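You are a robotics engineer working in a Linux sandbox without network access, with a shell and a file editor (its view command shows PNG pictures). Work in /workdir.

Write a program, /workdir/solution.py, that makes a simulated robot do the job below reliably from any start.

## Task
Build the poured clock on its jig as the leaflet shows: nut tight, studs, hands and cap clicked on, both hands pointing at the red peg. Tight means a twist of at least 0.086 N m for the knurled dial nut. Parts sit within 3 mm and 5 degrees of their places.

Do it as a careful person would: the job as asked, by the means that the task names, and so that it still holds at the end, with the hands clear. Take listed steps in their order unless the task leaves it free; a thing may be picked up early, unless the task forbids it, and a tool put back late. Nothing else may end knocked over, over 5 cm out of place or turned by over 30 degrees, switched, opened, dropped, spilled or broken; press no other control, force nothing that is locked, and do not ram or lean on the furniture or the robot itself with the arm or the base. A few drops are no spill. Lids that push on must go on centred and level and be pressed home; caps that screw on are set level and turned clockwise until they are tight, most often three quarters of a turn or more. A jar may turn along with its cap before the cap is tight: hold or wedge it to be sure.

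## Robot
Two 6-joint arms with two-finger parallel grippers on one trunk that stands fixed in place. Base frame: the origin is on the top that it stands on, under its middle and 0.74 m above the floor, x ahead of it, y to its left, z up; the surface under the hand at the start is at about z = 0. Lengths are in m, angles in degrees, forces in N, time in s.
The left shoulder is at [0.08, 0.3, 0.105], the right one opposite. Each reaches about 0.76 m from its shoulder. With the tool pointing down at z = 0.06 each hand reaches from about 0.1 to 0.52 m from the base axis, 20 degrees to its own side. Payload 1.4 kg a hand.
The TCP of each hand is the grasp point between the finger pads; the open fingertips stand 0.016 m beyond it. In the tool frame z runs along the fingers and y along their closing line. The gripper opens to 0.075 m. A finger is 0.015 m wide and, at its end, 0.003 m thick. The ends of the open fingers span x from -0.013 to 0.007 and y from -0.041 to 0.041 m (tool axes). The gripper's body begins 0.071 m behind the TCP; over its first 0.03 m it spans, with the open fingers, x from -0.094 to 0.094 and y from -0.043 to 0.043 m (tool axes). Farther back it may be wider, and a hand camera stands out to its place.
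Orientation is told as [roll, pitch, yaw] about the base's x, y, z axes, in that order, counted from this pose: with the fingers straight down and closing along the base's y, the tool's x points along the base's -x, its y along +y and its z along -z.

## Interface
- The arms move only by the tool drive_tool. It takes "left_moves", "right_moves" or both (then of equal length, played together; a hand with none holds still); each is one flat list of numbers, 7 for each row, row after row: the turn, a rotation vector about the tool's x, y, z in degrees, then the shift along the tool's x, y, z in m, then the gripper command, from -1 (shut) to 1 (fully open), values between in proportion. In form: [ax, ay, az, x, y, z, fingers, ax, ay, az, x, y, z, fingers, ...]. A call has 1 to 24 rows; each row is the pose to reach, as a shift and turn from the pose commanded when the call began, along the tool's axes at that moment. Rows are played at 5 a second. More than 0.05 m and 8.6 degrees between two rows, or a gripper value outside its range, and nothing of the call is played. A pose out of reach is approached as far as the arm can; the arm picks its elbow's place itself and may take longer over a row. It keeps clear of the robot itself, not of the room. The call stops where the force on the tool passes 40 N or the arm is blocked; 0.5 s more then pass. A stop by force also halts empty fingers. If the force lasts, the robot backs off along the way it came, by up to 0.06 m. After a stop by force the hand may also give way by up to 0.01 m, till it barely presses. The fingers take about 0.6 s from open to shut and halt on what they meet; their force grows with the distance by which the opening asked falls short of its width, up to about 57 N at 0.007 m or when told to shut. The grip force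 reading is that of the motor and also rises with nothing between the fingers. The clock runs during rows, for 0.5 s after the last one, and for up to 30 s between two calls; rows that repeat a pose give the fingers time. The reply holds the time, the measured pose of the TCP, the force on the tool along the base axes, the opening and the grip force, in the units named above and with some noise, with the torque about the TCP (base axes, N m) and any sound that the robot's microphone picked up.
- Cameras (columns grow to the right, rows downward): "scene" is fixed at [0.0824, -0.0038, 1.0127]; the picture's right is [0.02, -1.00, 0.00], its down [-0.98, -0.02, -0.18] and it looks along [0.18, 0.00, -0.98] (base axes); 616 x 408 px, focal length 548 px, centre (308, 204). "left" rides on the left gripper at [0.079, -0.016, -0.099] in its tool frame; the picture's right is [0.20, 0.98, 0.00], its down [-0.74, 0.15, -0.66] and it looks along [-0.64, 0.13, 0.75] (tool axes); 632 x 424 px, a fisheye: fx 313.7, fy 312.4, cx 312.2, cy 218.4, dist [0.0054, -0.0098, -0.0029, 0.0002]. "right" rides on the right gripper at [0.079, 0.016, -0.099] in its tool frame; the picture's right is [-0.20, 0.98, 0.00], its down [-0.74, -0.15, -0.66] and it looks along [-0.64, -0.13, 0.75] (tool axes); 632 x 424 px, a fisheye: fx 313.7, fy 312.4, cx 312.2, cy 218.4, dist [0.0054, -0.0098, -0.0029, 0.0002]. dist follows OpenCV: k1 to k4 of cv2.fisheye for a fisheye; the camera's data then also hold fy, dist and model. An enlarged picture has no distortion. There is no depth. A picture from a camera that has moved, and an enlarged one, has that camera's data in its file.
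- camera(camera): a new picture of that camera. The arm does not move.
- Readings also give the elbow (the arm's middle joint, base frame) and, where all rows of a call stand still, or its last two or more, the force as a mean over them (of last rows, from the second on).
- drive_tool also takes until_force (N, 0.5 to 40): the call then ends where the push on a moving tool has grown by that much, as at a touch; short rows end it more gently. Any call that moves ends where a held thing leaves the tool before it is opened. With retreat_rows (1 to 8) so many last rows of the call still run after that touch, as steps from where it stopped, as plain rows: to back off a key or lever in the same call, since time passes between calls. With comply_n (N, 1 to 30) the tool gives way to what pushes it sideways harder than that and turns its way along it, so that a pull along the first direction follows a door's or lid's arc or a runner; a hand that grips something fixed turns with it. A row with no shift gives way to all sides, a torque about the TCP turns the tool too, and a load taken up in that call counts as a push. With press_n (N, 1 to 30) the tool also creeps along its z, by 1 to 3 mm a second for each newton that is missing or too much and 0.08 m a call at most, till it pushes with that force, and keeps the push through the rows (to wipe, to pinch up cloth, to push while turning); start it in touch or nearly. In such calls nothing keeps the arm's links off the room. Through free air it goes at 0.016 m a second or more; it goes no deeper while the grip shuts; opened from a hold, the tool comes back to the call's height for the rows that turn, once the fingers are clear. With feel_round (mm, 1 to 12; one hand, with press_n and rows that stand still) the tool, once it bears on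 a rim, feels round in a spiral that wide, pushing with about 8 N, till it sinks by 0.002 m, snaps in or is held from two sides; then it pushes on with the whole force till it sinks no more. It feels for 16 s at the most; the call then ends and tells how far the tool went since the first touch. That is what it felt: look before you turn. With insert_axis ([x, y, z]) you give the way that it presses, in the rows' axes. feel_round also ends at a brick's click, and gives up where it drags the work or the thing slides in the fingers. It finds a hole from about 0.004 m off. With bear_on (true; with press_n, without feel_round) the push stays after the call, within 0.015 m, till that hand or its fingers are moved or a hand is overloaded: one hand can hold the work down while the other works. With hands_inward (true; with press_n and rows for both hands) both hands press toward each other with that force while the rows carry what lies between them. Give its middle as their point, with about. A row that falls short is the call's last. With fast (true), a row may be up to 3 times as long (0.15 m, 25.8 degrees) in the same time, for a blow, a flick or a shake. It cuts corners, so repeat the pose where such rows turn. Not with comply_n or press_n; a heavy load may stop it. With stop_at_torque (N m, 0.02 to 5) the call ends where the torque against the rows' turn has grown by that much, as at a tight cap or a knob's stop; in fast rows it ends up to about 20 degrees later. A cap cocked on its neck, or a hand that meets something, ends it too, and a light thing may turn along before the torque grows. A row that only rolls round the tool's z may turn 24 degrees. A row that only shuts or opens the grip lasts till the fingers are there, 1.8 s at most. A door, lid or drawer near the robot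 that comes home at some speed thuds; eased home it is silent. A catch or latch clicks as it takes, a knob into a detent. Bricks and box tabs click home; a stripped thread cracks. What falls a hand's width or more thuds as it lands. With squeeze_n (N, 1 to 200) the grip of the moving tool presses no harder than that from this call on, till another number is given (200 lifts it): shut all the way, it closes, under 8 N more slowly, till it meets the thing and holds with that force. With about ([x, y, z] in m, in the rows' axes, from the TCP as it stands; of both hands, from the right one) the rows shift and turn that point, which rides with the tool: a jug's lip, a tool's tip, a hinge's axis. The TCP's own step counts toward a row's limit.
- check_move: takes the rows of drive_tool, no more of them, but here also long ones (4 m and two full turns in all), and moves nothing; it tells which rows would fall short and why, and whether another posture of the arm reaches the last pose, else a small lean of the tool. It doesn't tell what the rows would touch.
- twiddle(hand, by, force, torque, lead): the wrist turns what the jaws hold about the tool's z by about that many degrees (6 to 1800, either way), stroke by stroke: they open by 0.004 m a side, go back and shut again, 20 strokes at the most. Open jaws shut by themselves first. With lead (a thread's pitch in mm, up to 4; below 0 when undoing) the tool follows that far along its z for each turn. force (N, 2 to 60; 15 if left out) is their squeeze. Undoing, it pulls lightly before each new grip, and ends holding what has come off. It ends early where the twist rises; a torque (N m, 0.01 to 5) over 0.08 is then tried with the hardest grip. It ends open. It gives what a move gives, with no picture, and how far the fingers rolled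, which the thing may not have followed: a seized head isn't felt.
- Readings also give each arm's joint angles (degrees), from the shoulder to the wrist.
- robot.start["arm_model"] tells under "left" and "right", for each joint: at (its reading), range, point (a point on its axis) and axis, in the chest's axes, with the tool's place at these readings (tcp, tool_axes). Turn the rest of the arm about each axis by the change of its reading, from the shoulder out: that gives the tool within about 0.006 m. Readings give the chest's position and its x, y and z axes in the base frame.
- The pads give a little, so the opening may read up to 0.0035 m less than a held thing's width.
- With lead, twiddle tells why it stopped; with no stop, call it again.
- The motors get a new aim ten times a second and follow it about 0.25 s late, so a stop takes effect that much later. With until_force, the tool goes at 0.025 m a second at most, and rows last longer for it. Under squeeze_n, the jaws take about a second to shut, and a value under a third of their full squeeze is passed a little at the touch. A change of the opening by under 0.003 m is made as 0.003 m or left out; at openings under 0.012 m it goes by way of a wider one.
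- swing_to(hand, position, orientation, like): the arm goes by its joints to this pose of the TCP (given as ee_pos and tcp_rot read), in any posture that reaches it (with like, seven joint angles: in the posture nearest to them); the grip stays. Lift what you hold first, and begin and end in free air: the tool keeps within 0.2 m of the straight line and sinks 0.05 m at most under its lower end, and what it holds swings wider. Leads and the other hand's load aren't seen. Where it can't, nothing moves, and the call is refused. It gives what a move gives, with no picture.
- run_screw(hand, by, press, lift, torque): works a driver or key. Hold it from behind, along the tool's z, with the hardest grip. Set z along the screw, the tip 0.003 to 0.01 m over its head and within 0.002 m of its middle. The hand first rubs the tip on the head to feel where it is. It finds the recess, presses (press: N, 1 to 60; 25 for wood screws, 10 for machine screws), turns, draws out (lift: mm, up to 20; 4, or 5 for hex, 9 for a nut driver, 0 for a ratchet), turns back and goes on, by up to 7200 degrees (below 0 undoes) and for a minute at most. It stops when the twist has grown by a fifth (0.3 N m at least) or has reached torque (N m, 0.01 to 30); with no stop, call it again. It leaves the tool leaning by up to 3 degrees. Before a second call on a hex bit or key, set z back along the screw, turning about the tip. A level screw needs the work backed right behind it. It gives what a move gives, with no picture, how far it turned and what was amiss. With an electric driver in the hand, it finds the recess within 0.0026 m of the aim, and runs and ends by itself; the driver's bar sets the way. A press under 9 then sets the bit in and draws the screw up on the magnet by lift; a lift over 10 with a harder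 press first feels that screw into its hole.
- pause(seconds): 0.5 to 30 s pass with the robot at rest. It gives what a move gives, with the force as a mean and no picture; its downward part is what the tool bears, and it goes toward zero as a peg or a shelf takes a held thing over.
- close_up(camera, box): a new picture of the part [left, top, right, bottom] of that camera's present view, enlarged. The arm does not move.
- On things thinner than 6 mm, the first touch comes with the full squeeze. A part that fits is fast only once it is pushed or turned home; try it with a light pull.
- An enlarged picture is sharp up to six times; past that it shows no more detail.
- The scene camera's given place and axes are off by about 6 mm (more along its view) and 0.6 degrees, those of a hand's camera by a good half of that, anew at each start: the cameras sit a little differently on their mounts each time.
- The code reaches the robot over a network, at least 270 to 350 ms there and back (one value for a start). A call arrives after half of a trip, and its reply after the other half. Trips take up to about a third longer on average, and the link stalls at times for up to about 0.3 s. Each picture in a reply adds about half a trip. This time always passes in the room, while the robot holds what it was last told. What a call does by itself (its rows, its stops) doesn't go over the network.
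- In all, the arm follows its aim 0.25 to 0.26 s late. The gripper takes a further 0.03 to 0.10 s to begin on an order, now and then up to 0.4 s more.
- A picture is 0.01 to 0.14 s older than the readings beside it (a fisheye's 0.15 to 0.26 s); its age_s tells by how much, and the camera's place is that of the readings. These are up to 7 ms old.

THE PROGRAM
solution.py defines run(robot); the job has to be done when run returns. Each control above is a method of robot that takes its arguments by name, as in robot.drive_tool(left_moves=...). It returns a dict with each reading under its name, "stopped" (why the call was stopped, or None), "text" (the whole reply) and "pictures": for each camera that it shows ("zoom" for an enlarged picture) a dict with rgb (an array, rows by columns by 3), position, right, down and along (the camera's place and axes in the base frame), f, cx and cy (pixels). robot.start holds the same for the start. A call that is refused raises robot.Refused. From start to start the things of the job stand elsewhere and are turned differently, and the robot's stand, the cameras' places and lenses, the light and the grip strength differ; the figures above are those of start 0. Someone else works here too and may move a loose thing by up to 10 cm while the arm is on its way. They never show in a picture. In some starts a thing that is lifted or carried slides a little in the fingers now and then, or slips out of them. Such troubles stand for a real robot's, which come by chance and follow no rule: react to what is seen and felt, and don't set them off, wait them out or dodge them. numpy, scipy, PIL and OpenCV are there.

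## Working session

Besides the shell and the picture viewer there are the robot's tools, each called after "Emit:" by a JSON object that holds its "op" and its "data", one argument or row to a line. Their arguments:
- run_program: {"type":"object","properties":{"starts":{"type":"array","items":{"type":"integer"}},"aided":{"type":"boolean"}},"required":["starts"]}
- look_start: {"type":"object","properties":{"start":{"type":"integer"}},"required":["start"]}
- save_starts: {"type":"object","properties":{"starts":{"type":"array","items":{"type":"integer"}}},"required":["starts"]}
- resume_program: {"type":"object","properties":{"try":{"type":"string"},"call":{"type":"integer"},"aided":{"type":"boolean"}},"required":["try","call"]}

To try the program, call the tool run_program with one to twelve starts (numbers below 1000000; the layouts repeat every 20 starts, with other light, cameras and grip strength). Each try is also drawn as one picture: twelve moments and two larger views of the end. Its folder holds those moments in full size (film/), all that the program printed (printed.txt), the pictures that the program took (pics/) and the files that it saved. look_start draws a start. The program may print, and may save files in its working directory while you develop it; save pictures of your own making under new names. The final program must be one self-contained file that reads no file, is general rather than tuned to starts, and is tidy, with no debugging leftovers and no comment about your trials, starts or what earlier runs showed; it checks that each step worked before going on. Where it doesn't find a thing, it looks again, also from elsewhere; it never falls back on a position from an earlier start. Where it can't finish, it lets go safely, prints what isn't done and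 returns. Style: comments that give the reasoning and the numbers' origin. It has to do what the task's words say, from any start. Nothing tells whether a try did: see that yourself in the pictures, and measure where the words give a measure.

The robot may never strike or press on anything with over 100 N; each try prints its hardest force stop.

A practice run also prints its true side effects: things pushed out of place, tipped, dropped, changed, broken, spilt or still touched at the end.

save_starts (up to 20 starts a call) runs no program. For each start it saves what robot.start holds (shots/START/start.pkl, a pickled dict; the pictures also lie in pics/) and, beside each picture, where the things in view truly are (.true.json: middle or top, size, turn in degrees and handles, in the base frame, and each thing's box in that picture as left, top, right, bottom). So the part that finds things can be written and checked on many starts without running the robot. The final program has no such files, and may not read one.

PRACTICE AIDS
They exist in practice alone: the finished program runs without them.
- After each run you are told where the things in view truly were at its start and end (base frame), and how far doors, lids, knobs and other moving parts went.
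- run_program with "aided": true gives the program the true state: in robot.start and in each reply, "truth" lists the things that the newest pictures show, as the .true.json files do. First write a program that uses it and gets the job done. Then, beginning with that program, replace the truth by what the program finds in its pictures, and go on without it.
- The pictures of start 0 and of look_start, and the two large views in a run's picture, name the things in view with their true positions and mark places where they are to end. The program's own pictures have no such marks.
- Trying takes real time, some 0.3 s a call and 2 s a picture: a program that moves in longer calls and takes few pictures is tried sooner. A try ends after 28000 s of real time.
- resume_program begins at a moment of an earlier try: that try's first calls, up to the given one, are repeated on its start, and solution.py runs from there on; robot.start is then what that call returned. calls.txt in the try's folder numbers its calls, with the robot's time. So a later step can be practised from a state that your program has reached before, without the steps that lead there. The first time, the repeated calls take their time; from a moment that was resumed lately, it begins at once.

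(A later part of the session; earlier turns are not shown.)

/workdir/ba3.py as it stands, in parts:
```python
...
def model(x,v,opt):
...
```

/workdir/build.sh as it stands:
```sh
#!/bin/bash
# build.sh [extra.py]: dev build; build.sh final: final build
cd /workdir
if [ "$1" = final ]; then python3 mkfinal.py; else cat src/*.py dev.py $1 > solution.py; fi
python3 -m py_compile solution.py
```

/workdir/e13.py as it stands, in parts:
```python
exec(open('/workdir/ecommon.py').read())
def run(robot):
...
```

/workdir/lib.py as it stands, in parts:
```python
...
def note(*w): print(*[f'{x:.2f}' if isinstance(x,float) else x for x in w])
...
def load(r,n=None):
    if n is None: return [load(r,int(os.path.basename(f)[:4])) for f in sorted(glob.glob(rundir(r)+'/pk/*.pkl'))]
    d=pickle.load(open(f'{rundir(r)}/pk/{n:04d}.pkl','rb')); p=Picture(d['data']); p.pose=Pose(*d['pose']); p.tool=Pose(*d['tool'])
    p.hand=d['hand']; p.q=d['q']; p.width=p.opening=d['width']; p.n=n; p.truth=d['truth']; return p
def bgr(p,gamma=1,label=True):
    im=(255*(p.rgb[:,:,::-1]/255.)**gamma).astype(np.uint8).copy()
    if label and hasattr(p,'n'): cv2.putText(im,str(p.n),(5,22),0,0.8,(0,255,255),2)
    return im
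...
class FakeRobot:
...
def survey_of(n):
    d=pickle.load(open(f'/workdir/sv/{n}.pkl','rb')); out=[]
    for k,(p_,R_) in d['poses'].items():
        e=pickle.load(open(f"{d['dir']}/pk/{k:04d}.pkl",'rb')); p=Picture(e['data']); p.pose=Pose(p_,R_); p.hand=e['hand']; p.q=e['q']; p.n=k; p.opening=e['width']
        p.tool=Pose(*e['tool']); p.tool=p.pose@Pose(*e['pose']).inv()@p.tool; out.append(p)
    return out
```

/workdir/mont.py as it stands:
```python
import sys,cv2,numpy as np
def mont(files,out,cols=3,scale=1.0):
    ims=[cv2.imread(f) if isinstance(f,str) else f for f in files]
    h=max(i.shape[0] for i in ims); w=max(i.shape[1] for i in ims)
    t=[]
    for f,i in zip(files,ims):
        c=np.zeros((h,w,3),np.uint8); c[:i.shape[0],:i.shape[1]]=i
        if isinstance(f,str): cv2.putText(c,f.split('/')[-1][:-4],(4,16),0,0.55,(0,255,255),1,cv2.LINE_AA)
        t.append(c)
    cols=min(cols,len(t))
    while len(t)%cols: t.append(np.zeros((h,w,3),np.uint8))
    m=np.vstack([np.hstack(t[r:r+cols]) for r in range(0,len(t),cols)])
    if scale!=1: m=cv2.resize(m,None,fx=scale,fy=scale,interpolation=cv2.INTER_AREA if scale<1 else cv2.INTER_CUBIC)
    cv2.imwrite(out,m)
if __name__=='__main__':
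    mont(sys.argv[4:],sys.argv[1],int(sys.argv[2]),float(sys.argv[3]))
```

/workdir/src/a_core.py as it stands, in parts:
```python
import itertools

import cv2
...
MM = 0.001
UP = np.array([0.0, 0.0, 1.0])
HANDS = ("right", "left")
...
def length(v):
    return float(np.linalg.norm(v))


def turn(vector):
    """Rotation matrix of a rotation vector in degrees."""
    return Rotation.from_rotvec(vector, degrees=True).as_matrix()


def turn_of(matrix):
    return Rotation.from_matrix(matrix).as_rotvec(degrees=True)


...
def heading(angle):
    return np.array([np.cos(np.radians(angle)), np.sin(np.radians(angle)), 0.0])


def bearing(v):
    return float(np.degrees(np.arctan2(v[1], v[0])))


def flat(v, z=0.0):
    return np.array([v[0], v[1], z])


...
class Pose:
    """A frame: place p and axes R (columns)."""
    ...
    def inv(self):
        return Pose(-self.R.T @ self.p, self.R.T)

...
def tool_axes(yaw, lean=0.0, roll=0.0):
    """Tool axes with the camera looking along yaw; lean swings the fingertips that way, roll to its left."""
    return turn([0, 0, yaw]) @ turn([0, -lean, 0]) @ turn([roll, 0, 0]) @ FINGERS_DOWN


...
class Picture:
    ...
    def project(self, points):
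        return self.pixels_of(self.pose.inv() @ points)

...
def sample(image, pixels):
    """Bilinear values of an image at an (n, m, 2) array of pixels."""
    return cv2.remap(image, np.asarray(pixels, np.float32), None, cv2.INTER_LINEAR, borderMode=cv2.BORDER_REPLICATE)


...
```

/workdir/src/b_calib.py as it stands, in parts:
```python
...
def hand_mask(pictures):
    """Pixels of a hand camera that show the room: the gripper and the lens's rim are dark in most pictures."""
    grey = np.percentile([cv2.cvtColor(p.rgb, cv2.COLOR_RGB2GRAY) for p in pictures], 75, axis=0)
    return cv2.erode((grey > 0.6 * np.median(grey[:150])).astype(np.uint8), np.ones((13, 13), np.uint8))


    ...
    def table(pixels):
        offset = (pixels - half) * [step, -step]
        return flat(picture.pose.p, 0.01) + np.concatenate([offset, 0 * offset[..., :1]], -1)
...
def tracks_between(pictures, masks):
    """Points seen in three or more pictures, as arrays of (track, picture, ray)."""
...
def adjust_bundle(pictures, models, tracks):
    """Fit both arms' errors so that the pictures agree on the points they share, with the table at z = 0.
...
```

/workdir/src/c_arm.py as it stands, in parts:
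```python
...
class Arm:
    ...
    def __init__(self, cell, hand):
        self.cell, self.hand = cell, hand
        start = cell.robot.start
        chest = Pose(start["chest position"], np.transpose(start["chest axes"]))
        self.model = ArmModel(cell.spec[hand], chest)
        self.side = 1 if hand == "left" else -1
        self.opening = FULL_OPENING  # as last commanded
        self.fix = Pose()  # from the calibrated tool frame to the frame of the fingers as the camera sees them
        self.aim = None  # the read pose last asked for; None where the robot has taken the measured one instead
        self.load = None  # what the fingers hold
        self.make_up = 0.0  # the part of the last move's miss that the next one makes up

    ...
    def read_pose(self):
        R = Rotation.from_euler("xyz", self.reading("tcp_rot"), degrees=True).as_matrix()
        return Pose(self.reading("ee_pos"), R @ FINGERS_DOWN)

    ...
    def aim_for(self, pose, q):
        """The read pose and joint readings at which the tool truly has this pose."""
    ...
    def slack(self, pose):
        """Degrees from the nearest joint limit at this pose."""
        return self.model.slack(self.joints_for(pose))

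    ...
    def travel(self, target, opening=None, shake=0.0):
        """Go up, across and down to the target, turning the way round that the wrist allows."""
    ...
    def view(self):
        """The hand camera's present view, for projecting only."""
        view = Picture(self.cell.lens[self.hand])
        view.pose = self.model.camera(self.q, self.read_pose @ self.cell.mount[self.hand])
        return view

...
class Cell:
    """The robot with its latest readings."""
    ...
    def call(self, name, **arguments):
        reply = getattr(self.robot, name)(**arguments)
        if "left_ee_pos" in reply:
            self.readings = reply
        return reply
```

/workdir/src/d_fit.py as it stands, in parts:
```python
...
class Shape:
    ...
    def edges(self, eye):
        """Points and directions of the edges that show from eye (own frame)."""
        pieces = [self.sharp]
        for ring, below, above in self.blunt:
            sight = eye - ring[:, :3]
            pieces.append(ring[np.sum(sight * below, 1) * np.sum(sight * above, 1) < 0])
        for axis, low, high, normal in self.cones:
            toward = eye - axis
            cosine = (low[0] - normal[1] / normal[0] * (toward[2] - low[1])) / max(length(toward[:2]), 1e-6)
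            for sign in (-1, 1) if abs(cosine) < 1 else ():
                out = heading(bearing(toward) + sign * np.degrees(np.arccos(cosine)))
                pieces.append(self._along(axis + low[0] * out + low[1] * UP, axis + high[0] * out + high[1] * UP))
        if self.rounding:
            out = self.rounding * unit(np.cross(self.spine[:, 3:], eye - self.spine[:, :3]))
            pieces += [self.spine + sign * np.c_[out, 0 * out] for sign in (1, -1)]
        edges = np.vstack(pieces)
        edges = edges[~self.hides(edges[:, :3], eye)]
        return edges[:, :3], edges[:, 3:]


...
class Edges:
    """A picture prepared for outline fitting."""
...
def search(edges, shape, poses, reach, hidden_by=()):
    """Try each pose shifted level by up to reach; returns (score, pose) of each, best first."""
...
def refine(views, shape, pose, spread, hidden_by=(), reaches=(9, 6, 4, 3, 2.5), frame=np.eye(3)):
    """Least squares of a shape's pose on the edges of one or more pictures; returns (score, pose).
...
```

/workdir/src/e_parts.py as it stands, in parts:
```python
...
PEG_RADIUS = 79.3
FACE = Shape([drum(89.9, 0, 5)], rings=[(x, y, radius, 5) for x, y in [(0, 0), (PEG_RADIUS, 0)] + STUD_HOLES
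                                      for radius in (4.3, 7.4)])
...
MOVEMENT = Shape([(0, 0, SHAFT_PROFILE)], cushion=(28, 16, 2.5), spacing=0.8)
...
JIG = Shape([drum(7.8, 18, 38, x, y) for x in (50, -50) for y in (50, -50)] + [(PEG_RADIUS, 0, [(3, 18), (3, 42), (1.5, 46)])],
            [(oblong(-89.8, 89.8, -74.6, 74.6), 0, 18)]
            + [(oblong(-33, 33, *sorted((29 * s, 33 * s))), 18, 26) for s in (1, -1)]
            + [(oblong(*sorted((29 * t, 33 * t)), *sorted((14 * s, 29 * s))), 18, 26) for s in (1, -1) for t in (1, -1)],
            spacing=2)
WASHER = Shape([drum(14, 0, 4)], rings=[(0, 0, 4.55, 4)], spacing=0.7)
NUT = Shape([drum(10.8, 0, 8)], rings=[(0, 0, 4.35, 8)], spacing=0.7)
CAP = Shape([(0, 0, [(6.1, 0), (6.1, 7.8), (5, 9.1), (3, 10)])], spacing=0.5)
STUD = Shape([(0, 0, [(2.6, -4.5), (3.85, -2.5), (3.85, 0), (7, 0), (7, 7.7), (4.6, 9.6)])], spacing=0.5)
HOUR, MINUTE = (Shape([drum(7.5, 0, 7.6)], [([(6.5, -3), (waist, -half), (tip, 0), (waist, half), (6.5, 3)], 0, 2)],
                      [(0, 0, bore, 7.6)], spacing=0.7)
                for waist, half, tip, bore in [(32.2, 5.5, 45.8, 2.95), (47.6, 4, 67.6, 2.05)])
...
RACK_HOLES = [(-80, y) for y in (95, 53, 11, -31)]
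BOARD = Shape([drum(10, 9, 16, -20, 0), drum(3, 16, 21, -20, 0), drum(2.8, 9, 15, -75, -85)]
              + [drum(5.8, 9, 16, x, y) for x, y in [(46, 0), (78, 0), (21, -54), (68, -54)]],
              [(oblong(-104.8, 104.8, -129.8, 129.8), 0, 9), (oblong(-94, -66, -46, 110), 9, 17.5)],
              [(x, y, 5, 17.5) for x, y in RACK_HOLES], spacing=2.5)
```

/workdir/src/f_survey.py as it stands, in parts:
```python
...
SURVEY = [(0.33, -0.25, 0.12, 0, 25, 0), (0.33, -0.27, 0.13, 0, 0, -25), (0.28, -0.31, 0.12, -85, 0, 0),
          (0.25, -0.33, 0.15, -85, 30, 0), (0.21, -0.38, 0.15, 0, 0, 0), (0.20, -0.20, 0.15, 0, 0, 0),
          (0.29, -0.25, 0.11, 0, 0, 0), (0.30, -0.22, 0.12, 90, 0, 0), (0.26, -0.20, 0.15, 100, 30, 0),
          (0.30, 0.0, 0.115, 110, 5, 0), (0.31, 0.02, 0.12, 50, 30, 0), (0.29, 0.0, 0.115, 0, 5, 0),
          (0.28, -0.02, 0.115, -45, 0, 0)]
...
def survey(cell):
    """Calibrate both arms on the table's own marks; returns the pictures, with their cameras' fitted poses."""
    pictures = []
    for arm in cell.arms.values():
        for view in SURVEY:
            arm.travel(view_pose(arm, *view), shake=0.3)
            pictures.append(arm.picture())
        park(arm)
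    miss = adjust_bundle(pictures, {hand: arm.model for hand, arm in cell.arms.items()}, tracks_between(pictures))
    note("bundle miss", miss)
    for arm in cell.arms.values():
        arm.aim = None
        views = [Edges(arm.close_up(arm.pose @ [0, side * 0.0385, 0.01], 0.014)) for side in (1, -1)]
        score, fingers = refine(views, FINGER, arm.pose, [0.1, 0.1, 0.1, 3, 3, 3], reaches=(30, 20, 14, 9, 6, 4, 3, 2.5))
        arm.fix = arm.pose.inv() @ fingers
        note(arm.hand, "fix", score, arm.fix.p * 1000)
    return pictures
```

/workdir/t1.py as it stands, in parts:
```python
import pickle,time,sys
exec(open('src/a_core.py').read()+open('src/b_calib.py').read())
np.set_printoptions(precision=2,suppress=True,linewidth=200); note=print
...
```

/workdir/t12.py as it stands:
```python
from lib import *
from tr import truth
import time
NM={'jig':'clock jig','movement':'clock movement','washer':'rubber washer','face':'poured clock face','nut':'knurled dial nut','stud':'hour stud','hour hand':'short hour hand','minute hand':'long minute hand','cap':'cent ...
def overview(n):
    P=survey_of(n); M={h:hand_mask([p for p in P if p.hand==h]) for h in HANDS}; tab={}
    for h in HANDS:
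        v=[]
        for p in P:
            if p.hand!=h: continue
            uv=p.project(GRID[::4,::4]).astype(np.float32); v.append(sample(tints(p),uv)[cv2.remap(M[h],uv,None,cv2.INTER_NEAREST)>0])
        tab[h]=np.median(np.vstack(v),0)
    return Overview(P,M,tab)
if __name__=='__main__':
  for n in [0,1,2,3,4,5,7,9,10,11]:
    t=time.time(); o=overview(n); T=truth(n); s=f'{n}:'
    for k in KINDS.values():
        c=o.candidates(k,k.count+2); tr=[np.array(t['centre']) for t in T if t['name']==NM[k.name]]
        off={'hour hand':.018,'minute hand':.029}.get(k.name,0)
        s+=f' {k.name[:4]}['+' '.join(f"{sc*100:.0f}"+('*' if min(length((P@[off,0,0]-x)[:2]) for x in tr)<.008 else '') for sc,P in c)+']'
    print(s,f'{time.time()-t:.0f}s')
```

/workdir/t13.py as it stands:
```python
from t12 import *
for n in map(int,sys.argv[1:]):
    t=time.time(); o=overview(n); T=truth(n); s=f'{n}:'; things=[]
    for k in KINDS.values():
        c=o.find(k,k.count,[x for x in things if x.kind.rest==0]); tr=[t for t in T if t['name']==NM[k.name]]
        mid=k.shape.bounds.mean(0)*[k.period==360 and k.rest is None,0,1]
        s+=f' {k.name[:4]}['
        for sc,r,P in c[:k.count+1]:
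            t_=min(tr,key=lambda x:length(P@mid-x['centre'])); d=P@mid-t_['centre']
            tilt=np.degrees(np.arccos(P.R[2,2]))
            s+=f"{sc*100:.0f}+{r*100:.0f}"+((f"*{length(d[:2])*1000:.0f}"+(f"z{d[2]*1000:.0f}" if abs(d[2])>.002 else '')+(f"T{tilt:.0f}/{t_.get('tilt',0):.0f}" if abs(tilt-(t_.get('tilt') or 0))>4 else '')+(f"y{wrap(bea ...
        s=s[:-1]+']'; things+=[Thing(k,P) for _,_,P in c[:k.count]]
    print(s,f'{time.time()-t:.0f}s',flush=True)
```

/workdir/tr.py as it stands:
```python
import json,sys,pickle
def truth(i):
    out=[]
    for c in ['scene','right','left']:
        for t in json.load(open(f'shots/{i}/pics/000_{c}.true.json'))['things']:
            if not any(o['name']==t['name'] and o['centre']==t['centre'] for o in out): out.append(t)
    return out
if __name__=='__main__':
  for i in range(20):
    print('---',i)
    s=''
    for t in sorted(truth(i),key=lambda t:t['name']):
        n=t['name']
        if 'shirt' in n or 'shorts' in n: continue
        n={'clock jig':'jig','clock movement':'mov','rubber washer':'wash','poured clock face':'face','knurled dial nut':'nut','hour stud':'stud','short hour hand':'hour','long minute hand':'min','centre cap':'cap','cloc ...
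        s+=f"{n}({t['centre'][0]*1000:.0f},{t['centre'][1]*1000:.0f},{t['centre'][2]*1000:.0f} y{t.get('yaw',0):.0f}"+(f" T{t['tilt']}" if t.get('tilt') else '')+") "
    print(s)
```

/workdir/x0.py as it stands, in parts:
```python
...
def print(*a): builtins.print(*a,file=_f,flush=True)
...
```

View /workdir/v/a.png

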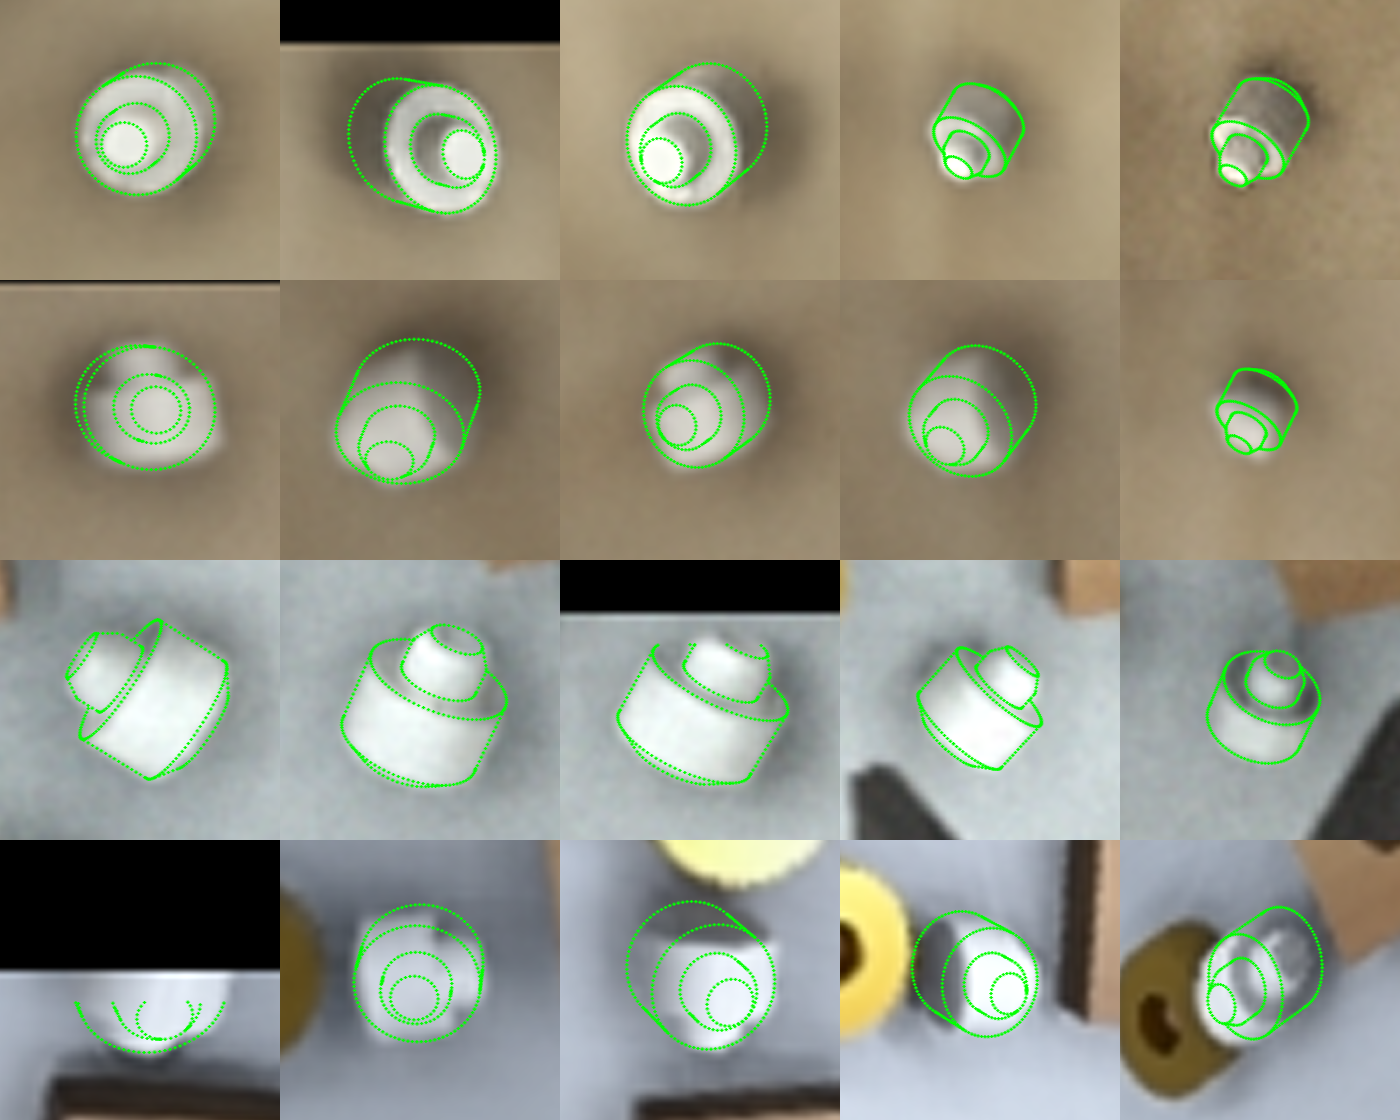

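```bash
cd /workdir && python3 - <<'EOF'
s=open('src/a_core.py').read()
s=s.replace("import itertools\n","import functools\nimport itertools\n",1)
open('src/a_core.py','w').write(s)
s=open('src/d_fit.py').read()
s=s.replace('''        """Points and directions of the edges that show from eye (own frame)."""
        pieces = [self.sharp]
''','''        """Points and directions of the edges that show from eye (own frame); 4 mm of the eye's place hardly matter."""
        return self._edges(*np.round(eye / (4 * MM)))

    @functools.lru_cache(400)
    def _edges(self, *steps):
        eye, pieces = np.array(steps) * 4 * MM, [self.sharp]
''')
open('src/d_fit.py','w').write(s)
EOF
cat > src/g_find.py <<'EOF'


# ---------------------------------------------------------------- finding things

# Colours as log brightness, log red/green and log green/blue, counted from the table's own colour, which takes
# out the light and the camera's cast. Each entry: the mean as measured in pictures, and a generous spread.
TINT = np.array([[1 / 3, 1 / 3, 1 / 3], [1, -1, 0], [0, 1, -1]], np.float32)
WOOD = (-0.28, 0.19, 0.17), (0.35, 0.08, 0.09)
GREY = (0.15, -0.10, -0.18), (0.35, 0.06, 0.08)
WHITE = (0.65, -0.10, -0.16), (0.35, 0.07, 0.10)
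BLACK = (-1.05, -0.09, -0.21), (0.40, 0.08, 0.12)
RED = (-0.50, 0.86, -0.06), (0.50, 0.30, 0.20)
BLUE = (-0.05, -0.70, -0.40), (0.45, 0.35, 0.20)
YELLOW = (-0.02, 0.08, 0.86), (0.30, 0.12, 0.25)
BRASS = (-0.55, 0.13, 0.70), (0.45, 0.12, 0.28)


class Kind:
    """A kind of thing: how it looks, and how it can rest.

    cut: the height (mm, own frame) whose section shows best from above; level: about where that lies over the table.
    period: degrees of turn after which it looks the same (0: it is round).
    mark: a colour and points (mm) that have it, where the outline leaves open which way it faces.
    rest: the height (mm) at which it always lies; tilts: the angles at which it can also come to rest.
    """

    def __init__(self, name, shape, colour, cut, level, period=0, mark=None, rest=None, tilts=(), count=1):
        self.name, self.shape, self.colour, self.cut, self.level = name, shape, colour, cut * MM, level * MM
        self.period, self.mark, self.rest, self.tilts, self.count = period, mark, rest, tilts, count
        self.middle = UP * shape.bounds[:, 2].mean()

    def resting(self, place, R):
        """The pose with these axes in which it rests on place, its middle straight above."""
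        return Pose(place - flat(R @ self.middle, (self.shape.points @ R[2]).min()), R)


PEG_MARK = RED, [(PEG_RADIUS, 0, z) for z in range(26, 44, 3)]
RACK_MARK = WOOD, [(x, y, 17.5) for x in (-90, -70) for y in range(-40, 110, 10)]
RING_MARK = RED, [np.array([PEG_RADIUS, 0, 5]) + 5.8 * heading(angle) for angle in range(0, 360, 45)]
KINDS = {kind.name: kind for kind in [
    Kind("jig", JIG, WOOD, 17, 18, 360, PEG_MARK, rest=0), Kind("board", BOARD, GREY, 8, 12, 360, RACK_MARK, rest=0),
    Kind("face", FACE, BLUE, 4, 36, 360, RING_MARK, rest=31), Kind("movement", MOVEMENT, BLACK, 13, 18, 90),
    Kind("washer", WASHER, RED, 3, 18), Kind("minute hand", MINUTE, YELLOW, 1, 18, 360),
    Kind("hour hand", HOUR, YELLOW, 1, 18, 360), Kind("nut", NUT, BRASS, 7, 12, tilts=[90]),
    Kind("stud", STUD, WHITE, 4, 18, tilts=[90, 180], count=4), Kind("cap", CAP, BLACK, 5, 12, tilts=[90, 180])]}


class Thing:
    """A thing and where it is; floor: the height of what it rests on."""

    def __init__(self, kind, pose, floor=0.0):
        self.kind, self.shape, self.pose, self.floor = kind, kind.shape, pose, floor

    @property
    def middle(self):
        return self.pose @ self.kind.middle

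    @property
    def tilt(self):
        return tilt_of(self.pose)


def tilt_of(pose):
    return float(np.degrees(np.arccos(np.clip(pose.R[2, 2], -1, 1))))


def gaps(points, things):
    """How far each point lies from the table and from the things."""
    nearest = points[..., 2]
    for thing in things:
        nearest = np.minimum(nearest, thing.shape.distance(thing.pose.inv() @ points))
    return nearest


def floors_at(kind, place, things):
    """The heights of the surfaces on which this kind could rest at place."""
    if kind.rest is not None:
        return [kind.rest * MM]
    radius = -0.6 * kind.shape.bounds[0, 0]
    spots = flat(place) + radius * np.array([np.zeros(3)] + [heading(angle) for angle in range(0, 360, 45)])
    heights = np.arange(-0.25, 60, 0.5) * MM
    solid = gaps(spots[:, None] + heights[:, None] * UP, things) < 0
    return np.unique((solid * (heights + 0.25 * MM)).max(1))


def rack_holes(board):
    return [board.pose @ (np.array([x, y, 17.5]) * MM) for x, y in RACK_HOLES]


def upright_poses(kind, place, R, things):
    """The poses in which this kind could stand on place: a stud may also have its stem in a hole of the rack."""
    holes = [hole for thing in things if thing.shape is BOARD and kind.shape is STUD for hole in rack_holes(thing)]
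    return [kind.resting(place, R)] + [Pose(place) for hole in holes if length(hole - place) < 6 * MM]


CELL = 1.5 * MM
GRID = np.stack(np.meshgrid(np.arange(0.07, 0.50, CELL), np.arange(-0.58, 0.52, CELL), [0.0], indexing="ij"), -1)[:, :, 0]


def tints(picture):
    return np.log(picture.rgb.astype(np.float32) + 8) @ TINT.T


def likeness(tint, colour):
    mean, spread = np.array(colour, np.float32)
    return np.exp(-0.5 * (((tint - mean) / spread) ** 2).sum(-1))


def table_tint(pictures, mask):
    """The table fills most of the ground that one hand's survey pictures show, so its tint is their median."""
    seen = [(tints(picture), picture.project(GRID[::4, ::4])) for picture in pictures]
    return np.median(np.vstack([sample(tint, pixels)[sample(mask, pixels) > 0] for tint, pixels in seen]), 0)


class Overview:
    """Plain pictures from several places, taken together."""

    def __init__(self, pictures, arms):
        self.pictures, self.masks = pictures, [arms[picture.hand].mask for picture in pictures]
        self.tints = [tints(picture) - arms[picture.hand].table for picture in pictures]
        self.edges = [Edges(picture) for picture in pictures]
        self.plans = {}

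    def sights(self, points):
        """For each picture: the pixels of an (n, m, 3) array of points, and a weight for how well it shows them."""
        sights = []
        for picture, mask in zip(self.pictures, self.masks):
            pixels = picture.project(points).astype(np.float32)
            away = points - picture.pose.p
            weight = (away[..., 2] / np.sum(away ** 2, -1)) ** 2 * cv2.remap(mask, pixels, None, cv2.INTER_NEAREST)
            sights.append((pixels, weight.astype(np.float32)))
        return sights

    def votes(self, sights, colour):
        """How far the pictures agree that each point has this colour (0 to 1); a lone far sight counts little."""
        total = sum(weight * sample(likeness(tint, colour), pixels) for tint, (pixels, weight) in zip(self.tints, sights))
        return total / (sum(weight for _, weight in sights) + 2.0)

    def candidates(self, kind, count):
        """Poses at which the kind's colour fills its outline and stops there, best first, with that contrast."""
        if kind.level not in self.plans:
            self.plans[kind.level] = self.sights(GRID + UP * kind.level)
        votes = self.votes(self.plans[kind.level], kind.colour)
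        band = 5 * MM
        half = int((np.linalg.norm(kind.shape.points[:, :2], axis=1).max() + band) / CELL) + 1
        patch = GRID[:2 * half + 1, :2 * half + 1] - GRID[half, half] + UP * kind.cut
        turns = [turn(UP * yaw) for yaw in np.arange(0, 1 if kind.shape is FACE else kind.period or 1, 5)]
        contrasts = []
        for R in turns:
            distance = kind.shape.distance(patch @ R)
            inside, around = distance < 0, (distance > CELL) & (distance < band)
            contrasts.append(cv2.filter2D(votes, -1, (inside / inside.sum() - around / around.sum()).astype(np.float32)))
        best, which, found = np.max(contrasts, 0), np.argmax(contrasts, 0), []
        for _ in range(count):
            peak = np.unravel_index(best.argmax(), best.shape)
            found.append((float(best[peak]), Pose(GRID[peak], turns[which[peak]])))
            best[np.linalg.norm(GRID - GRID[peak], axis=-1) < max(0.7 * half * CELL, 0.011)] = -1
        return [(contrast, pose) for contrast, pose in found if contrast > 0.4 * found[0][0] or contrast > 0.2]

    def facing(self, kind, pose):
        """The pose turned so that the kind's mark lies where its colour shows."""
        colour, points = kind.mark
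        turns = np.arange(0, 360, 2 if kind.shape is FACE else 180)
        poses = [Pose(flat(pose.p, kind.rest * MM), turn(UP * yaw) @ pose.R) for yaw in turns]
        marks = np.array([turned @ (np.array(points) * MM) for turned in poses])
        return poses[self.votes(self.sights(marks), colour).mean(1).argmax()]

    def find(self, kind, count, known):
        """Up to count things of this kind beside the known ones: by colour first, then by their outlines."""
        found, floors = [], [thing for thing in known if thing.kind.rest is not None]
        for contrast, first in self.candidates(kind, count + 3):
            first = first if kind.mark is None else self.facing(kind, first)
            weights = np.ravel([weight for _, weight in self.sights(flat(first.p, kind.level)[None, None])])
            views = [self.edges[i] for i in np.argsort(-weights)[:5] if weights[i] > 0]
            tilt = 5 if kind.shape is MOVEMENT else 0  # it is wide enough to rest aslant on the board's edge
            fits = [(*refine(views, kind.shape, pose, [tilt, tilt, 5 * bool(kind.period), 5, 5, 0.3 + tilt]), z)
                    for z in floors_at(kind, first.p, floors)
                    for pose in upright_poses(kind, flat(first.p, z), first.R, floors)]
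            score, pose, z = max(fits, key=lambda fit: fit[0])
            thing = Thing(kind, pose, z)
            if not any(other.shape.distance(other.pose.inv() @ (pose @ (UP * kind.cut))) < MM for other in known):
                found.append((score + contrast, thing))
        return sorted(found, key=lambda entry: -entry[0])
EOF
python3 - <<'EOF'
s=open('/workdir/t12.py').read()
a=s.index('def overview'); 
s=s[:a]+'''import types
def overview(n):
    P=survey_of(n); arms={}
    for h in HANDS:
        own=[p for p in P if p.hand==h]; m=hand_mask(own); arms[h]=types.SimpleNamespace(mask=m,table=table_tint(own,m))
    return Overview(P,arms)
'''
open('/workdir/t12.py','w').write(s)
s=open('/workdir/t13.py').read()
s=s.replace("[x for x in things if x.kind.rest==0]","things").replace("for sc,r,P in c[:k.count+1]:","for sc,th in c[:k.count+1]:\n            P=th.pose").replace('{sc*100:.0f}+{r*100:.0f}','{sc*100:.0f}').replace("[Thing(k,P) for _,_,P in c[:k.count]]","[x for _,x in c[:k.count]]").replace('''(f"T{tilt:.0f}/{t_.get('tilt',0):.0f}" if abs(tilt-(t_.get('tilt') or 0))>4''','''(f"T{tilt:.0f}/{t_.get('tilt',0):.0f}" if abs(tilt-(t_.get('tilt') or 0))>2 and k.name=='movement' ''')
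open('/workdir/t13.py','w').write(s)
EOF
export OMP_NUM_THREADS=1; python3 t13.py 0 1 2 3 4 > o1.txt 2>&1 & python3 t13.py 5 7 9 10 11 > o2.txt 2>&1; wait; cat o1.txt o2.txt
```

```text
/workdir/t13.py:11: RuntimeWarning: invalid value encountered in arccos
  tilt=np.degrees(np.arccos(P.R[2,2]))
0: jig[122*0 21] boar[126*1 35] face[137*1] move[115*1 22] wash] minu[130*1 95] hour[132*1] nut[148*1] stud[145*1 127*1 114*1 81*1 37] cap[147*1 69] 15s
1: jig[129*1 25] boar[136*2 42] face[138*1] move[136*1 39] wash] minu[123*1 88] hour[135*1] nut[145*2] stud[148*1 136*1 134*2 91*1] cap[105*3 99] 14s
2: jig[126*1] boar[135*2 38] face[142*0] move[75*2z-3T3/0 38] wash] minu[128*2 90] hour[130*2] nut[145*2] stud[127*1 122*2 85*2 78*2] cap[139*2 80] 14s
3: jig[128*1 25] boar[136*0 42] face[139*1] move[116*2z-4T1/10 31] wash] minu[135*0 100] hour[138*0] nut[152*0] stud[145*0 142*0 129*1 97*1] cap[136*3 67] 15s
4: jig[132*1 21] boar[130*1 44] face[138*1] move[122*0 40] wash] minu[134*1 87] hour[121*0 83] nut[118*1] stud[108*1 103*1 78*1 47*2 27] cap[142*1 26] 14s
/workdir/t13.py:11: RuntimeWarning: invalid value encountered in arccos
  tilt=np.degrees(np.arccos(P.R[2,2]))
5: jig[122*0] boar[126*0 52] face[134*0] move[129*1] wash] minu[120*1 81] hour[123*0] nut[146*0] stud[142*1 141*0 128*0 107*0] cap[153*1 90] 14s
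7: jig[127*1 22] boar[133*2 41] face[141*1] move[127*1 33] wash] minu[125*2 90] hour[133*1] nut[146*2] stud[149*2 131*2 90*2 85*2 15] cap[149*3 80] 14s
9: jig[127*0] boar[130*0 37] face[137*0] move[114*1 34] wash] minu[127*1 89] hour[130*1] nut[144*0] stud[125*0 114*0 112*0 81*2 32] cap[142*0 72] 14s
10: jig[131*1] boar[131*1 39] face[140*0] move[115*0 41] wash] minu[136*1 91] hour[140*2] nut[153*1] stud[153*1 151*1 128*1 75*1 39] cap[150*1 55] 15s
11: jig[128*1] boar[132*1 37] face[136*2] move[113*1 33] wash] minu[142*1 85] hour[131*1] nut[157*1] stud[148*1 124*1 88*1 86*0 37] cap[155*0 76] 13s
```

```bash
cd /workdir && cat > t15.py <<'EOF'
from lib import *
import time
c=Cell(FakeRobot(6)); a=c.arms['right']
print(a.model.point[0],a.model.low,a.model.high)
t=time.time();k=0
for p in ([.15,-.27,.01],[.2,-.2,.024],[.25,-.28,.024],[.32,-.42,.01],[.22,-.42,.01]):
    p=np.array(p); az=bearing(p-a.model.point[0]); print(p,round(az))
    for lean in (-40,-30,-20,0,20,40):
        print(f'{lean:4d}',''.join('#' if (s:=min(a.slack(Pose(p+UP*h,tool_axes(az+y,lean))) for h in (0,.025)))>8 else '+' if s>1.5 else '.' for y in range(-180,180,10))); k+=72
print((time.time()-t)/k)
EOF
python3 t15.py
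```

```text
[ 0.06 -0.3   0.06] [-148.  -88.    2.  -88.    2. -118.] [173. 118. 175.  88. 178. 118.]
[ 0.15 -0.27  0.01] 18
 -40 .+++#############################+++
 -30 ..++#############################++.
 -20 ..++#############################++.
   0 ....+###########################+...
  20 ........+####################.......
  40 ............+####+.+####+...........
[ 0.2  -0.2   0.02] 36
 -40 ..++##########+++++++++##########++.
 -30 ...+#############################+..
 -20 ....#############################...
   0 ......#########################.....
  20 .......+#####################+......
  40 ..........#################.........
[ 0.25 -0.28  0.02] 6
 -40 ...+#########++++...++++#########+..
 -30 ....#############################...
 -20 ....+###########################+...
   0 ......#########################.....
  20 .......+#####################+......
  40 ..........#################.........
[ 0.32 -0.42  0.01] -25
 -40 .....#######+...........+#######....
 -30 .....#########++.....++#########....
 -20 .....+#########################+....
   0 ......+#######################+.....
  20 .......+#####################+......
  40 .........###################........
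[ 0.22 -0.42  0.01] -37
 -40 ...+##########+++++++++##########+..
 -30 ....#############################...
 -20 ....+###########################+...
   0 ......#########################.....
  20 .......+#####################+......
  40 .........+#################+........
0.0017799052927229139
```

```bash
cd /workdir && python3 - <<'EOF'
s=open('src/f_survey.py').read()
s=s.replace('''    miss = adjust_bundle(pictures, {hand: arm.model for hand, arm in cell.arms.items()}, tracks_between(pictures))
''','''        arm.mask = hand_mask(pictures[-len(SURVEY):])
    tracks = tracks_between(pictures, {hand: arm.mask for hand, arm in cell.arms.items()})
    miss = adjust_bundle(pictures, {hand: arm.model for hand, arm in cell.arms.items()}, tracks)
''').replace('''        note(arm.hand, "fix", score, arm.fix.p * 1000)
''','''        note(arm.hand, "fix", score, arm.fix.p * 1000)
        own = [picture for picture in pictures if picture.hand == arm.hand]
        arm.table = table_tint(own, arm.mask)
        for picture in own:
            picture.tool = picture.pose @ arm.view().pose.inv() @ arm.pose
''')
open('src/f_survey.py','w').write(s)
s=open('src/c_arm.py').read()
s=s.replace('''        self.make_up = 0.0  #''','''        self.mask = self.table = None  # the pixels of its camera that show the room, and the table's tint in them
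        self.make_up = 0.0  #''')
open('src/c_arm.py','w').write(s)
EOF
cat >> ecommon.py <<'EOF'
def after_survey(robot,n):
    class F: start=_pk.load(open(f'/workdir/shots/{n}/start.pkl','rb'))
    c=Cell(F); c.robot=robot; c.readings=robot.start; d=_pk.load(open(f'/workdir/sv/{n}.pkl','rb'))
    for h,a in c.arms.items(): a.model.errors=d['errors'][h]; a.fix=Pose(*d['fix'][h])
    return c,c.arms['right'],c.arms['left']
EOF
cat > e14.py <<'EOF'
exec(open('/workdir/ecommon.py').read())
def run(robot):
    c,R,L=after_survey(robot,1)
    R.travel(Pose([.22,-.28,.11],tool_axes(10,0)))
    p=np.array([.152,-.271,.02]); az=18
    for lean in (-35,-15,0,15,35):
        for y in (-130,-110,-90,-60,-30,0,30,60,90,110,130):
            T=Pose(p,tool_axes(az+y,lean)); rows=[]; q=R.q
            if R.slack(T)<0: note(lean,y,'limit'); continue
            for W in (Pose([.22,-.28,.11],tool_axes(az+y/2,0)),Pose([.2,-.28,.11],T.R),T):
                aim,q=R.aim_for(W,q); s=R.read_pose.inv()@aim; rows+=[*turn_of(s.R),*s.p,1]
            r=c.call('check_move',right_moves=[float(v) for v in rows]); note(lean,y,r['text'][:260].replace('\n','|'),list(r) if lean==0 and y==0 else '')
EOF
./build.sh e14.py; tail -2 runs/023_start1/calls.txt
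```

```text
65 208.9 s close_up
66 209.5 s close_up
```

Emit:
{"op": "resume_program", "data": {
  "try": "023_start1",
  "call": 66
}}

```text
start 1: the program ran to its end; ended at 230 s after 48 calls; force stops 0; side effects: none; picture: runs/024_start1/film.png
truly, at the start (base frame, m): clock jig middle [0.312, -0.053, 0.023], turned -90.0 degrees; clock movement middle [0.323, -0.222, 0.036], turned -113.0 degrees; rubber washer middle [0.307, -0.303, 0.018], turned -90.0 degrees; poured clock face middle [0.328, 0.25, 0.034], turned -108.0 degrees; knurled dial nut middle [0.249, -0.406, 0.013], turned 7.0 degrees; hour stud middle [0.247, -0.208, 0.02], turned -90.0 degrees; hour stud middle [0.247, -0.25, 0.02], turned -90.0 degrees; hour stud middle [0.152, -0.271, 0.007], turned 89.0 degrees; hour stud middle [0.27, -0.341, 0.016], turned 59.0 degrees; short hour hand middle [0.391, -0.303, 0.02], turned -90.0 degrees; long minute hand middle [0.377, -0.358, 0.02], turned -90.0 degrees; centre cap middle [0.27, -0.443, 0.005], turned -121.0 degrees; clock parts board middle [0.327, -0.303, 0.011], turned -90.0 degrees; clock face board middle [0.328, 0.25, 0.016], turned -108.0 degrees; purple t-shirt middle [0.568, 0.347, 0.035], its own corners (two of the hem, then the upper outer ends) [[0.649, 0.342, 0.002], [0.573, 0.324, 0.001], [0.552, 0.445, 0.001], [0.629, 0.274, 0.003]], the middle of its top edge [0.476, 0.4, 0.002], 17% lying open; pair of blue shorts middle [0.583, -0.484, 0.034], its own corners (two of the hem, then the upper outer ends) [[0.629, -0.494, 0.001], [0.62, -0.365, 0.001], [0.516, -0.366, 0.006], [0.49, -0.514, 0.002]], the middle of its top edge [0.563, -0.408, 0.001], 18% lying open
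truly, at the end (base frame, m): clock jig middle [0.312, -0.053, 0.023], turned -90.0 degrees; clock movement middle [0.323, -0.222, 0.036], turned -113.0 degrees; rubber washer middle [0.307, -0.303, 0.018], turned -90.0 degrees; poured clock face middle [0.328, 0.25, 0.034], turned -108.0 degrees; knurled dial nut middle [0.249, -0.406, 0.013], turned 7.0 degrees; hour stud middle [0.247, -0.208, 0.02], turned -90.0 degrees; hour stud middle [0.247, -0.25, 0.02], turned -90.0 degrees; hour stud middle [0.152, -0.271, 0.007], turned 89.0 degrees; hour stud middle [0.27, -0.341, 0.016], turned 59.0 degrees; short hour hand middle [0.391, -0.303, 0.02], turned -90.0 degrees; long minute hand middle [0.377, -0.358, 0.02], turned -90.0 degrees; centre cap middle [0.27, -0.443, 0.005], turned -121.0 degrees; clock parts board middle [0.327, -0.303, 0.011], turned -90.0 degrees; clock face board middle [0.328, 0.25, 0.016], turned -108.0 degrees; purple t-shirt middle [0.568, 0.347, 0.035], its own corners (two of the hem, then the upper outer ends) [[0.649, 0.342, 0.002], [0.573, 0.324, 0.001], [0.552, 0.445, 0.001], [0.629, 0.274, 0.003]], the middle of its top edge [0.476, 0.4, 0.002], 17% lying open; pair of blue shorts middle [0.583, -0.484, 0.034], its own corners (two of the hem, then the upper outer ends) [[0.629, -0.494, 0.001], [0.62, -0.365, 0.001], [0.516, -0.366, 0.006], [0.49, -0.514, 0.002]], the middle of its top edge [0.563, -0.408, 0.001], 18% lying open
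```

```bash
cd /workdir && cat $(ls -d runs/* | tail -1)/dbg.txt | cut -c1-250 | awk 'NR%2==0' | head -30
```

```text
[3] -35 -110 right hand would fall short: row 3 (row 3: the arm would meet the robot's body; short by 0.073 m and 0.0 degrees; no clear posture reaches the last pose from here; it does with the tool turned by [21.0, 17.0, 13.0] degrees about the base
[5] -35 -60 right hand would fall short: row 2 (row 2: joint 4 at its end (1 is at the shoulder); short by 0.002 m and 4.0 degrees; another posture of the arm reaches the last pose) 
[7] -35 0 right hand would fall short: row 2 (row 2: joint 4 at its end (1 is at the shoulder); short by 0.006 m and 9.0 degrees; another posture of the arm reaches the last pose) 
[9] -35 60 right hand would fall short: row 3 (row 3: the arm would meet the robot's body; short by 0.008 m and 0.0 degrees; no clear posture reaches the last pose from here; it does with the tool turned by [-9.0, 11.0, -5.0] degrees about the base a
[11] -35 110 right hand would fall short: row 3 (row 3: the arm would meet the robot's body; short by 0.106 m and 1.0 degrees; no clear posture reaches the last pose from here) 
[13] -15 -130 right hand would fall short: row 3 (row 3: the arm would meet the robot's body; short by 0.093 m and 0.0 degrees; no clear posture reaches the last pose from here) 
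[15] -15 -90 right hand would fall short: row 3 (row 3: the arm would meet the robot's body; short by 0.059 m and 0.0 degrees; no clear posture reaches the last pose from here; it does with the tool turned by [-10.0, 27.0, 8.0] degrees about the base
[17] -15 -30 every row is in reach 
[19] -15 30 right hand would fall short: row 3 (row 3: the arm would meet the robot's body; short by 0.04 m and 0.0 degrees; no clear posture reaches the last pose from here; it does with the tool turned by [-23.0, 19.0, 1.0] degrees about the base a
[21] -15 90 right hand would fall short: row 3 (row 3: the arm would meet the robot's body; short by 0.058 m and 0.0 degrees; no clear posture reaches the last pose from here) 
[23] -15 130 right hand would fall short: row 2, 3 (row 2: the arm would meet the robot's body; short by 0.004 m and 10.0 degrees; no clear posture reaches the last pose from here) 
[25] 0 -110 right hand would fall short: row 3 (row 3: the arm would meet the robot's body; short by 0.065 m and 0.0 degrees; no clear posture reaches the last pose from here) 
[27] 0 -60 right hand would fall short: row 3 (row 3: the arm would meet the robot's body; short by 0.04 m and 0.0 degrees; no clear posture reaches the last pose from here; it does with the tool turned by [-23.0, 19.0, 0.0] degrees about the base ax
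[29] 0 0 right hand would fall short: row 3 (row 3: the arm would meet the robot's body; short by 0.07 m and 0.0 degrees; no clear posture reaches the last pose from here; it does with the tool turned by [-27.0, 13.0, 0.0] degrees about the base axes
[31] 0 60 right hand would fall short: row 3 (row 3: the arm would meet the robot's body; short by 0.054 m and 0.0 degrees; no clear posture reaches the last pose from here; it does with the tool turned by [-17.0, 24.0, 1.0] degrees about the base ax
[33] 0 110 right hand would fall short: row 3 (row 3: the arm would meet the robot's body; short by 0.079 m and 0.0 degrees; no clear posture reaches the last pose from here) 
[34] 15 -130 limit
[36] 15 -90 right hand would fall short: row 3 (row 3: the arm would meet the robot's body; short by 0.066 m and 0.0 degrees; no clear posture reaches the last pose from here; it does with the tool turned by [-10.0, 27.0, -7.0] degrees about the base
[38] 15 -30 right hand would fall short: row 3 (row 3: the arm would meet the robot's body; short by 0.033 m and 0.0 degrees; no clear posture reaches the last pose from here; it does with the tool turned by [-8.0, 12.0, -3.0] degrees about the base 
[40] 15 30 right hand would fall short: row 3 (row 3: the arm would meet the robot's body; short by 0.061 m and 0.0 degrees; no clear posture reaches the last pose from here; it does with the tool turned by [-3.0, 29.0, 6.0] degrees about the base ax
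[42] 15 90 right hand would fall short: row 3 (row 3: the arm would meet the robot's body; short by 0.058 m and 0.0 degrees; no clear posture reaches the last pose from here; it does with the tool turned by [-10.0, 27.0, 8.0] degrees about the base a
[43] 15 130 limit
[43] 35 -110 limit
[44] 35 -60 right hand would fall short: row 3 (row 3: the arm would meet the robot's body; short by 0.07 m and 0.0 degrees; no clear posture reaches the last pose from here) 
[46] 35 0 right hand would fall short: row 2, 3 (row 2: the arm would meet the robot's body; short by 0.008 m and 14.0 degrees; no clear posture reaches the last pose from here) 
[48] 35 60 right hand would fall short: row 3 (row 3: the arm would meet the robot's body; short by 0.075 m and 0.0 degrees; no clear posture reaches the last pose from here) 
[48] 35 110 limit
```

```bash
cd /workdir && cat $(ls -d runs/* | tail -1)/dbg.txt | python3 -c "
import sys,re
cur=None
for l in sys.stdin:
    w=l.split(); 
    if w[1]!=cur: cur=w[1]; print('\n',cur,end=': ')
    m=re.search(r'row 3: (.*?); short by ([\d.]+)',l)
    print(w[2]+'='+('ok' if 'every row' in l else 'lim' if 'limit' in l else (m.group(1)[4:7]+m.group(2)[3:]) if m else 'row2'),end=' ')
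"; grep -o "\['.*" $(ls -d runs/* | tail -1)/dbg.txt | head -3; python3 - <<'EOF'
from lib import *
P=survey_of(7); S=cv2.imread('/workdir/shots/1/pics/000_scene.png')
mont([S,bgr(P[2],.7),bgr(P[3],.7),bgr(P[7],.7),bgr(P[8],.7),bgr(P[15],.7)],'v/a.png',3,.9)
EOF
```

```text
 -35: -130=arm05 -110=arm73 -90=arm49 -60=row2 -30=row2 0=row2 30=row2 60=arm08 90=arm64 110=arm06 130=row2 
 -15: -130=arm93 -110=arm65 -90=arm59 -60=ok -30=ok 0=arm46 30=arm4 60=arm36 90=arm58 110=arm91 130=row2 
 0: -130=arm82 -110=arm65 -90=arm62 -60=arm4 -30=arm13 0=arm7 30=arm55 60=arm54 90=arm58 110=arm79 130=row2 
 15: -130=lim -110=arm62 -90=arm66 -60=arm55 -30=arm33 0=arm95 30=arm61 60=arm64 90=arm58 110=arm69 130=lim 
 35: -130=lim -110=lim -90=lim -60=arm7 -30=arm83 0=row2 30=arm76 60=arm75 90=lim 110=lim 130=lim ['stopped', 'text', 'right hand would fall short', 'pictures']
```

View /workdir/v/a.png

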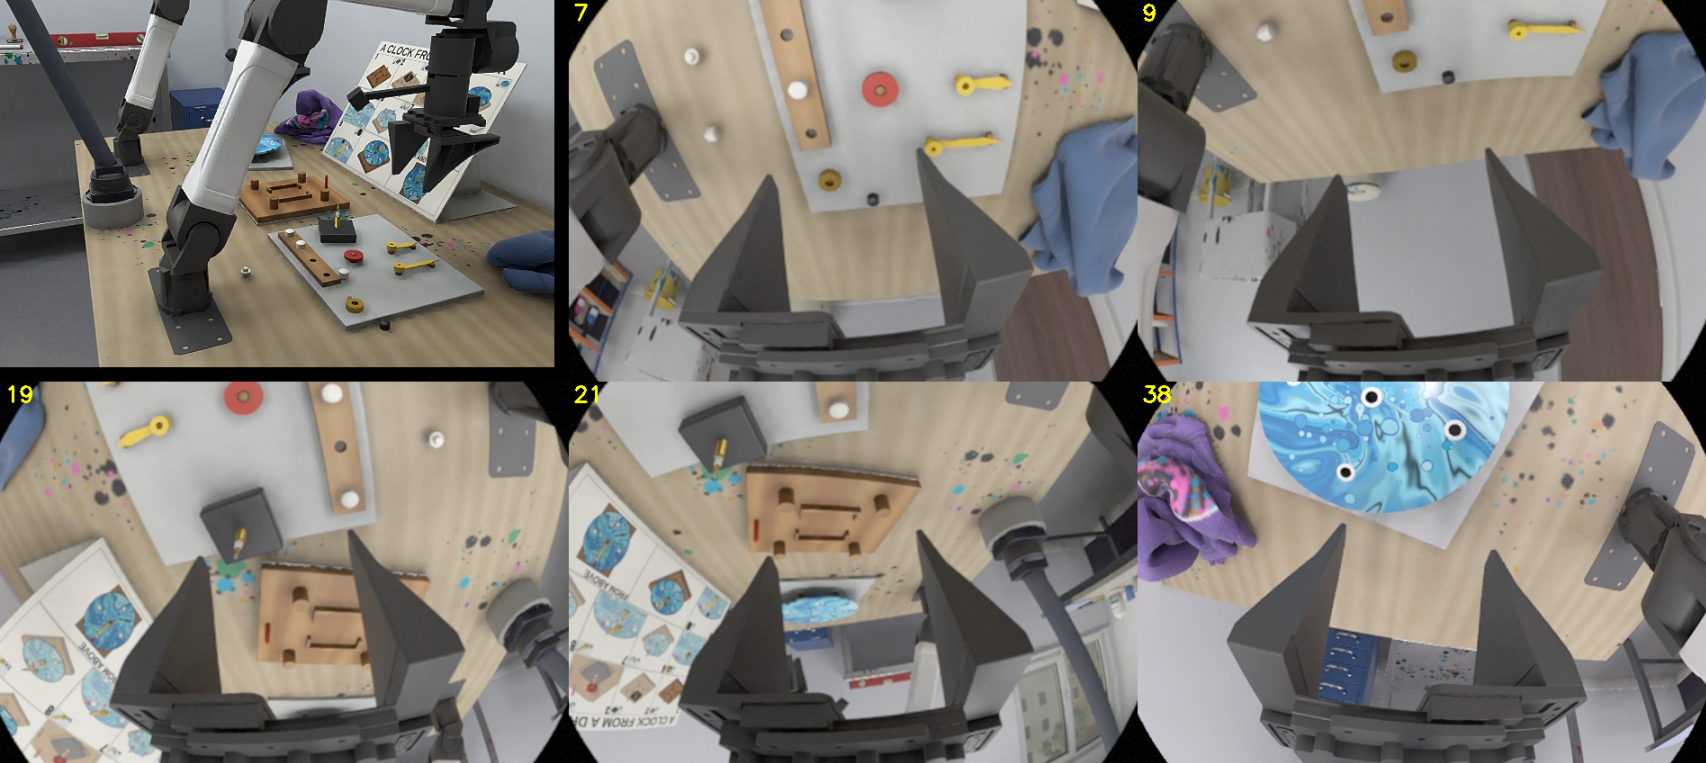

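```bash
cd /workdir && cat > e14.py <<'EOF'
exec(open('/workdir/ecommon.py').read())
def run(robot):
    c,R,L=after_survey(robot,1)
    R.travel(Pose([.29,-.3,.07],tool_axes(0,5))); out=[]
    for z in (.012,.05,.10):
      for lean in (-40,-30,-15,0,15,35):
        for y in (-120,-90,-70,-50,-35,-20,0,20,35,50,70,90,120):
            for r0 in (.22,.18,.15,.26):
                S=Pose([.06+r0,-.3,z],tool_axes(y,lean))
                if R.slack(S)>1: break
            else: continue
            T=Pose([.11,-.3,z],S.R); rows=[]; q=R.q
            for W in (Pose([.06+r0,-.3,.04],tool_axes(y/2,0)),Pose([.06+r0,-.3,.04],tool_axes(y*.9,lean/3)),S,T):
                aim,q2=R.aim_for(W,q); q=q if q2 is None else q2; s=R.read_pose.inv()@aim; rows+=[*turn_of(s.R),*s.p,1]
            r=c.call('check_move',right_moves=[float(v) for v in rows]); out.append((z,lean,y,r0,r['text']))
    _pk.dump(out,open('/workdir/selfc.pkl','wb'))
EOF
./build.sh e14.py
```

```text
(no output)
```

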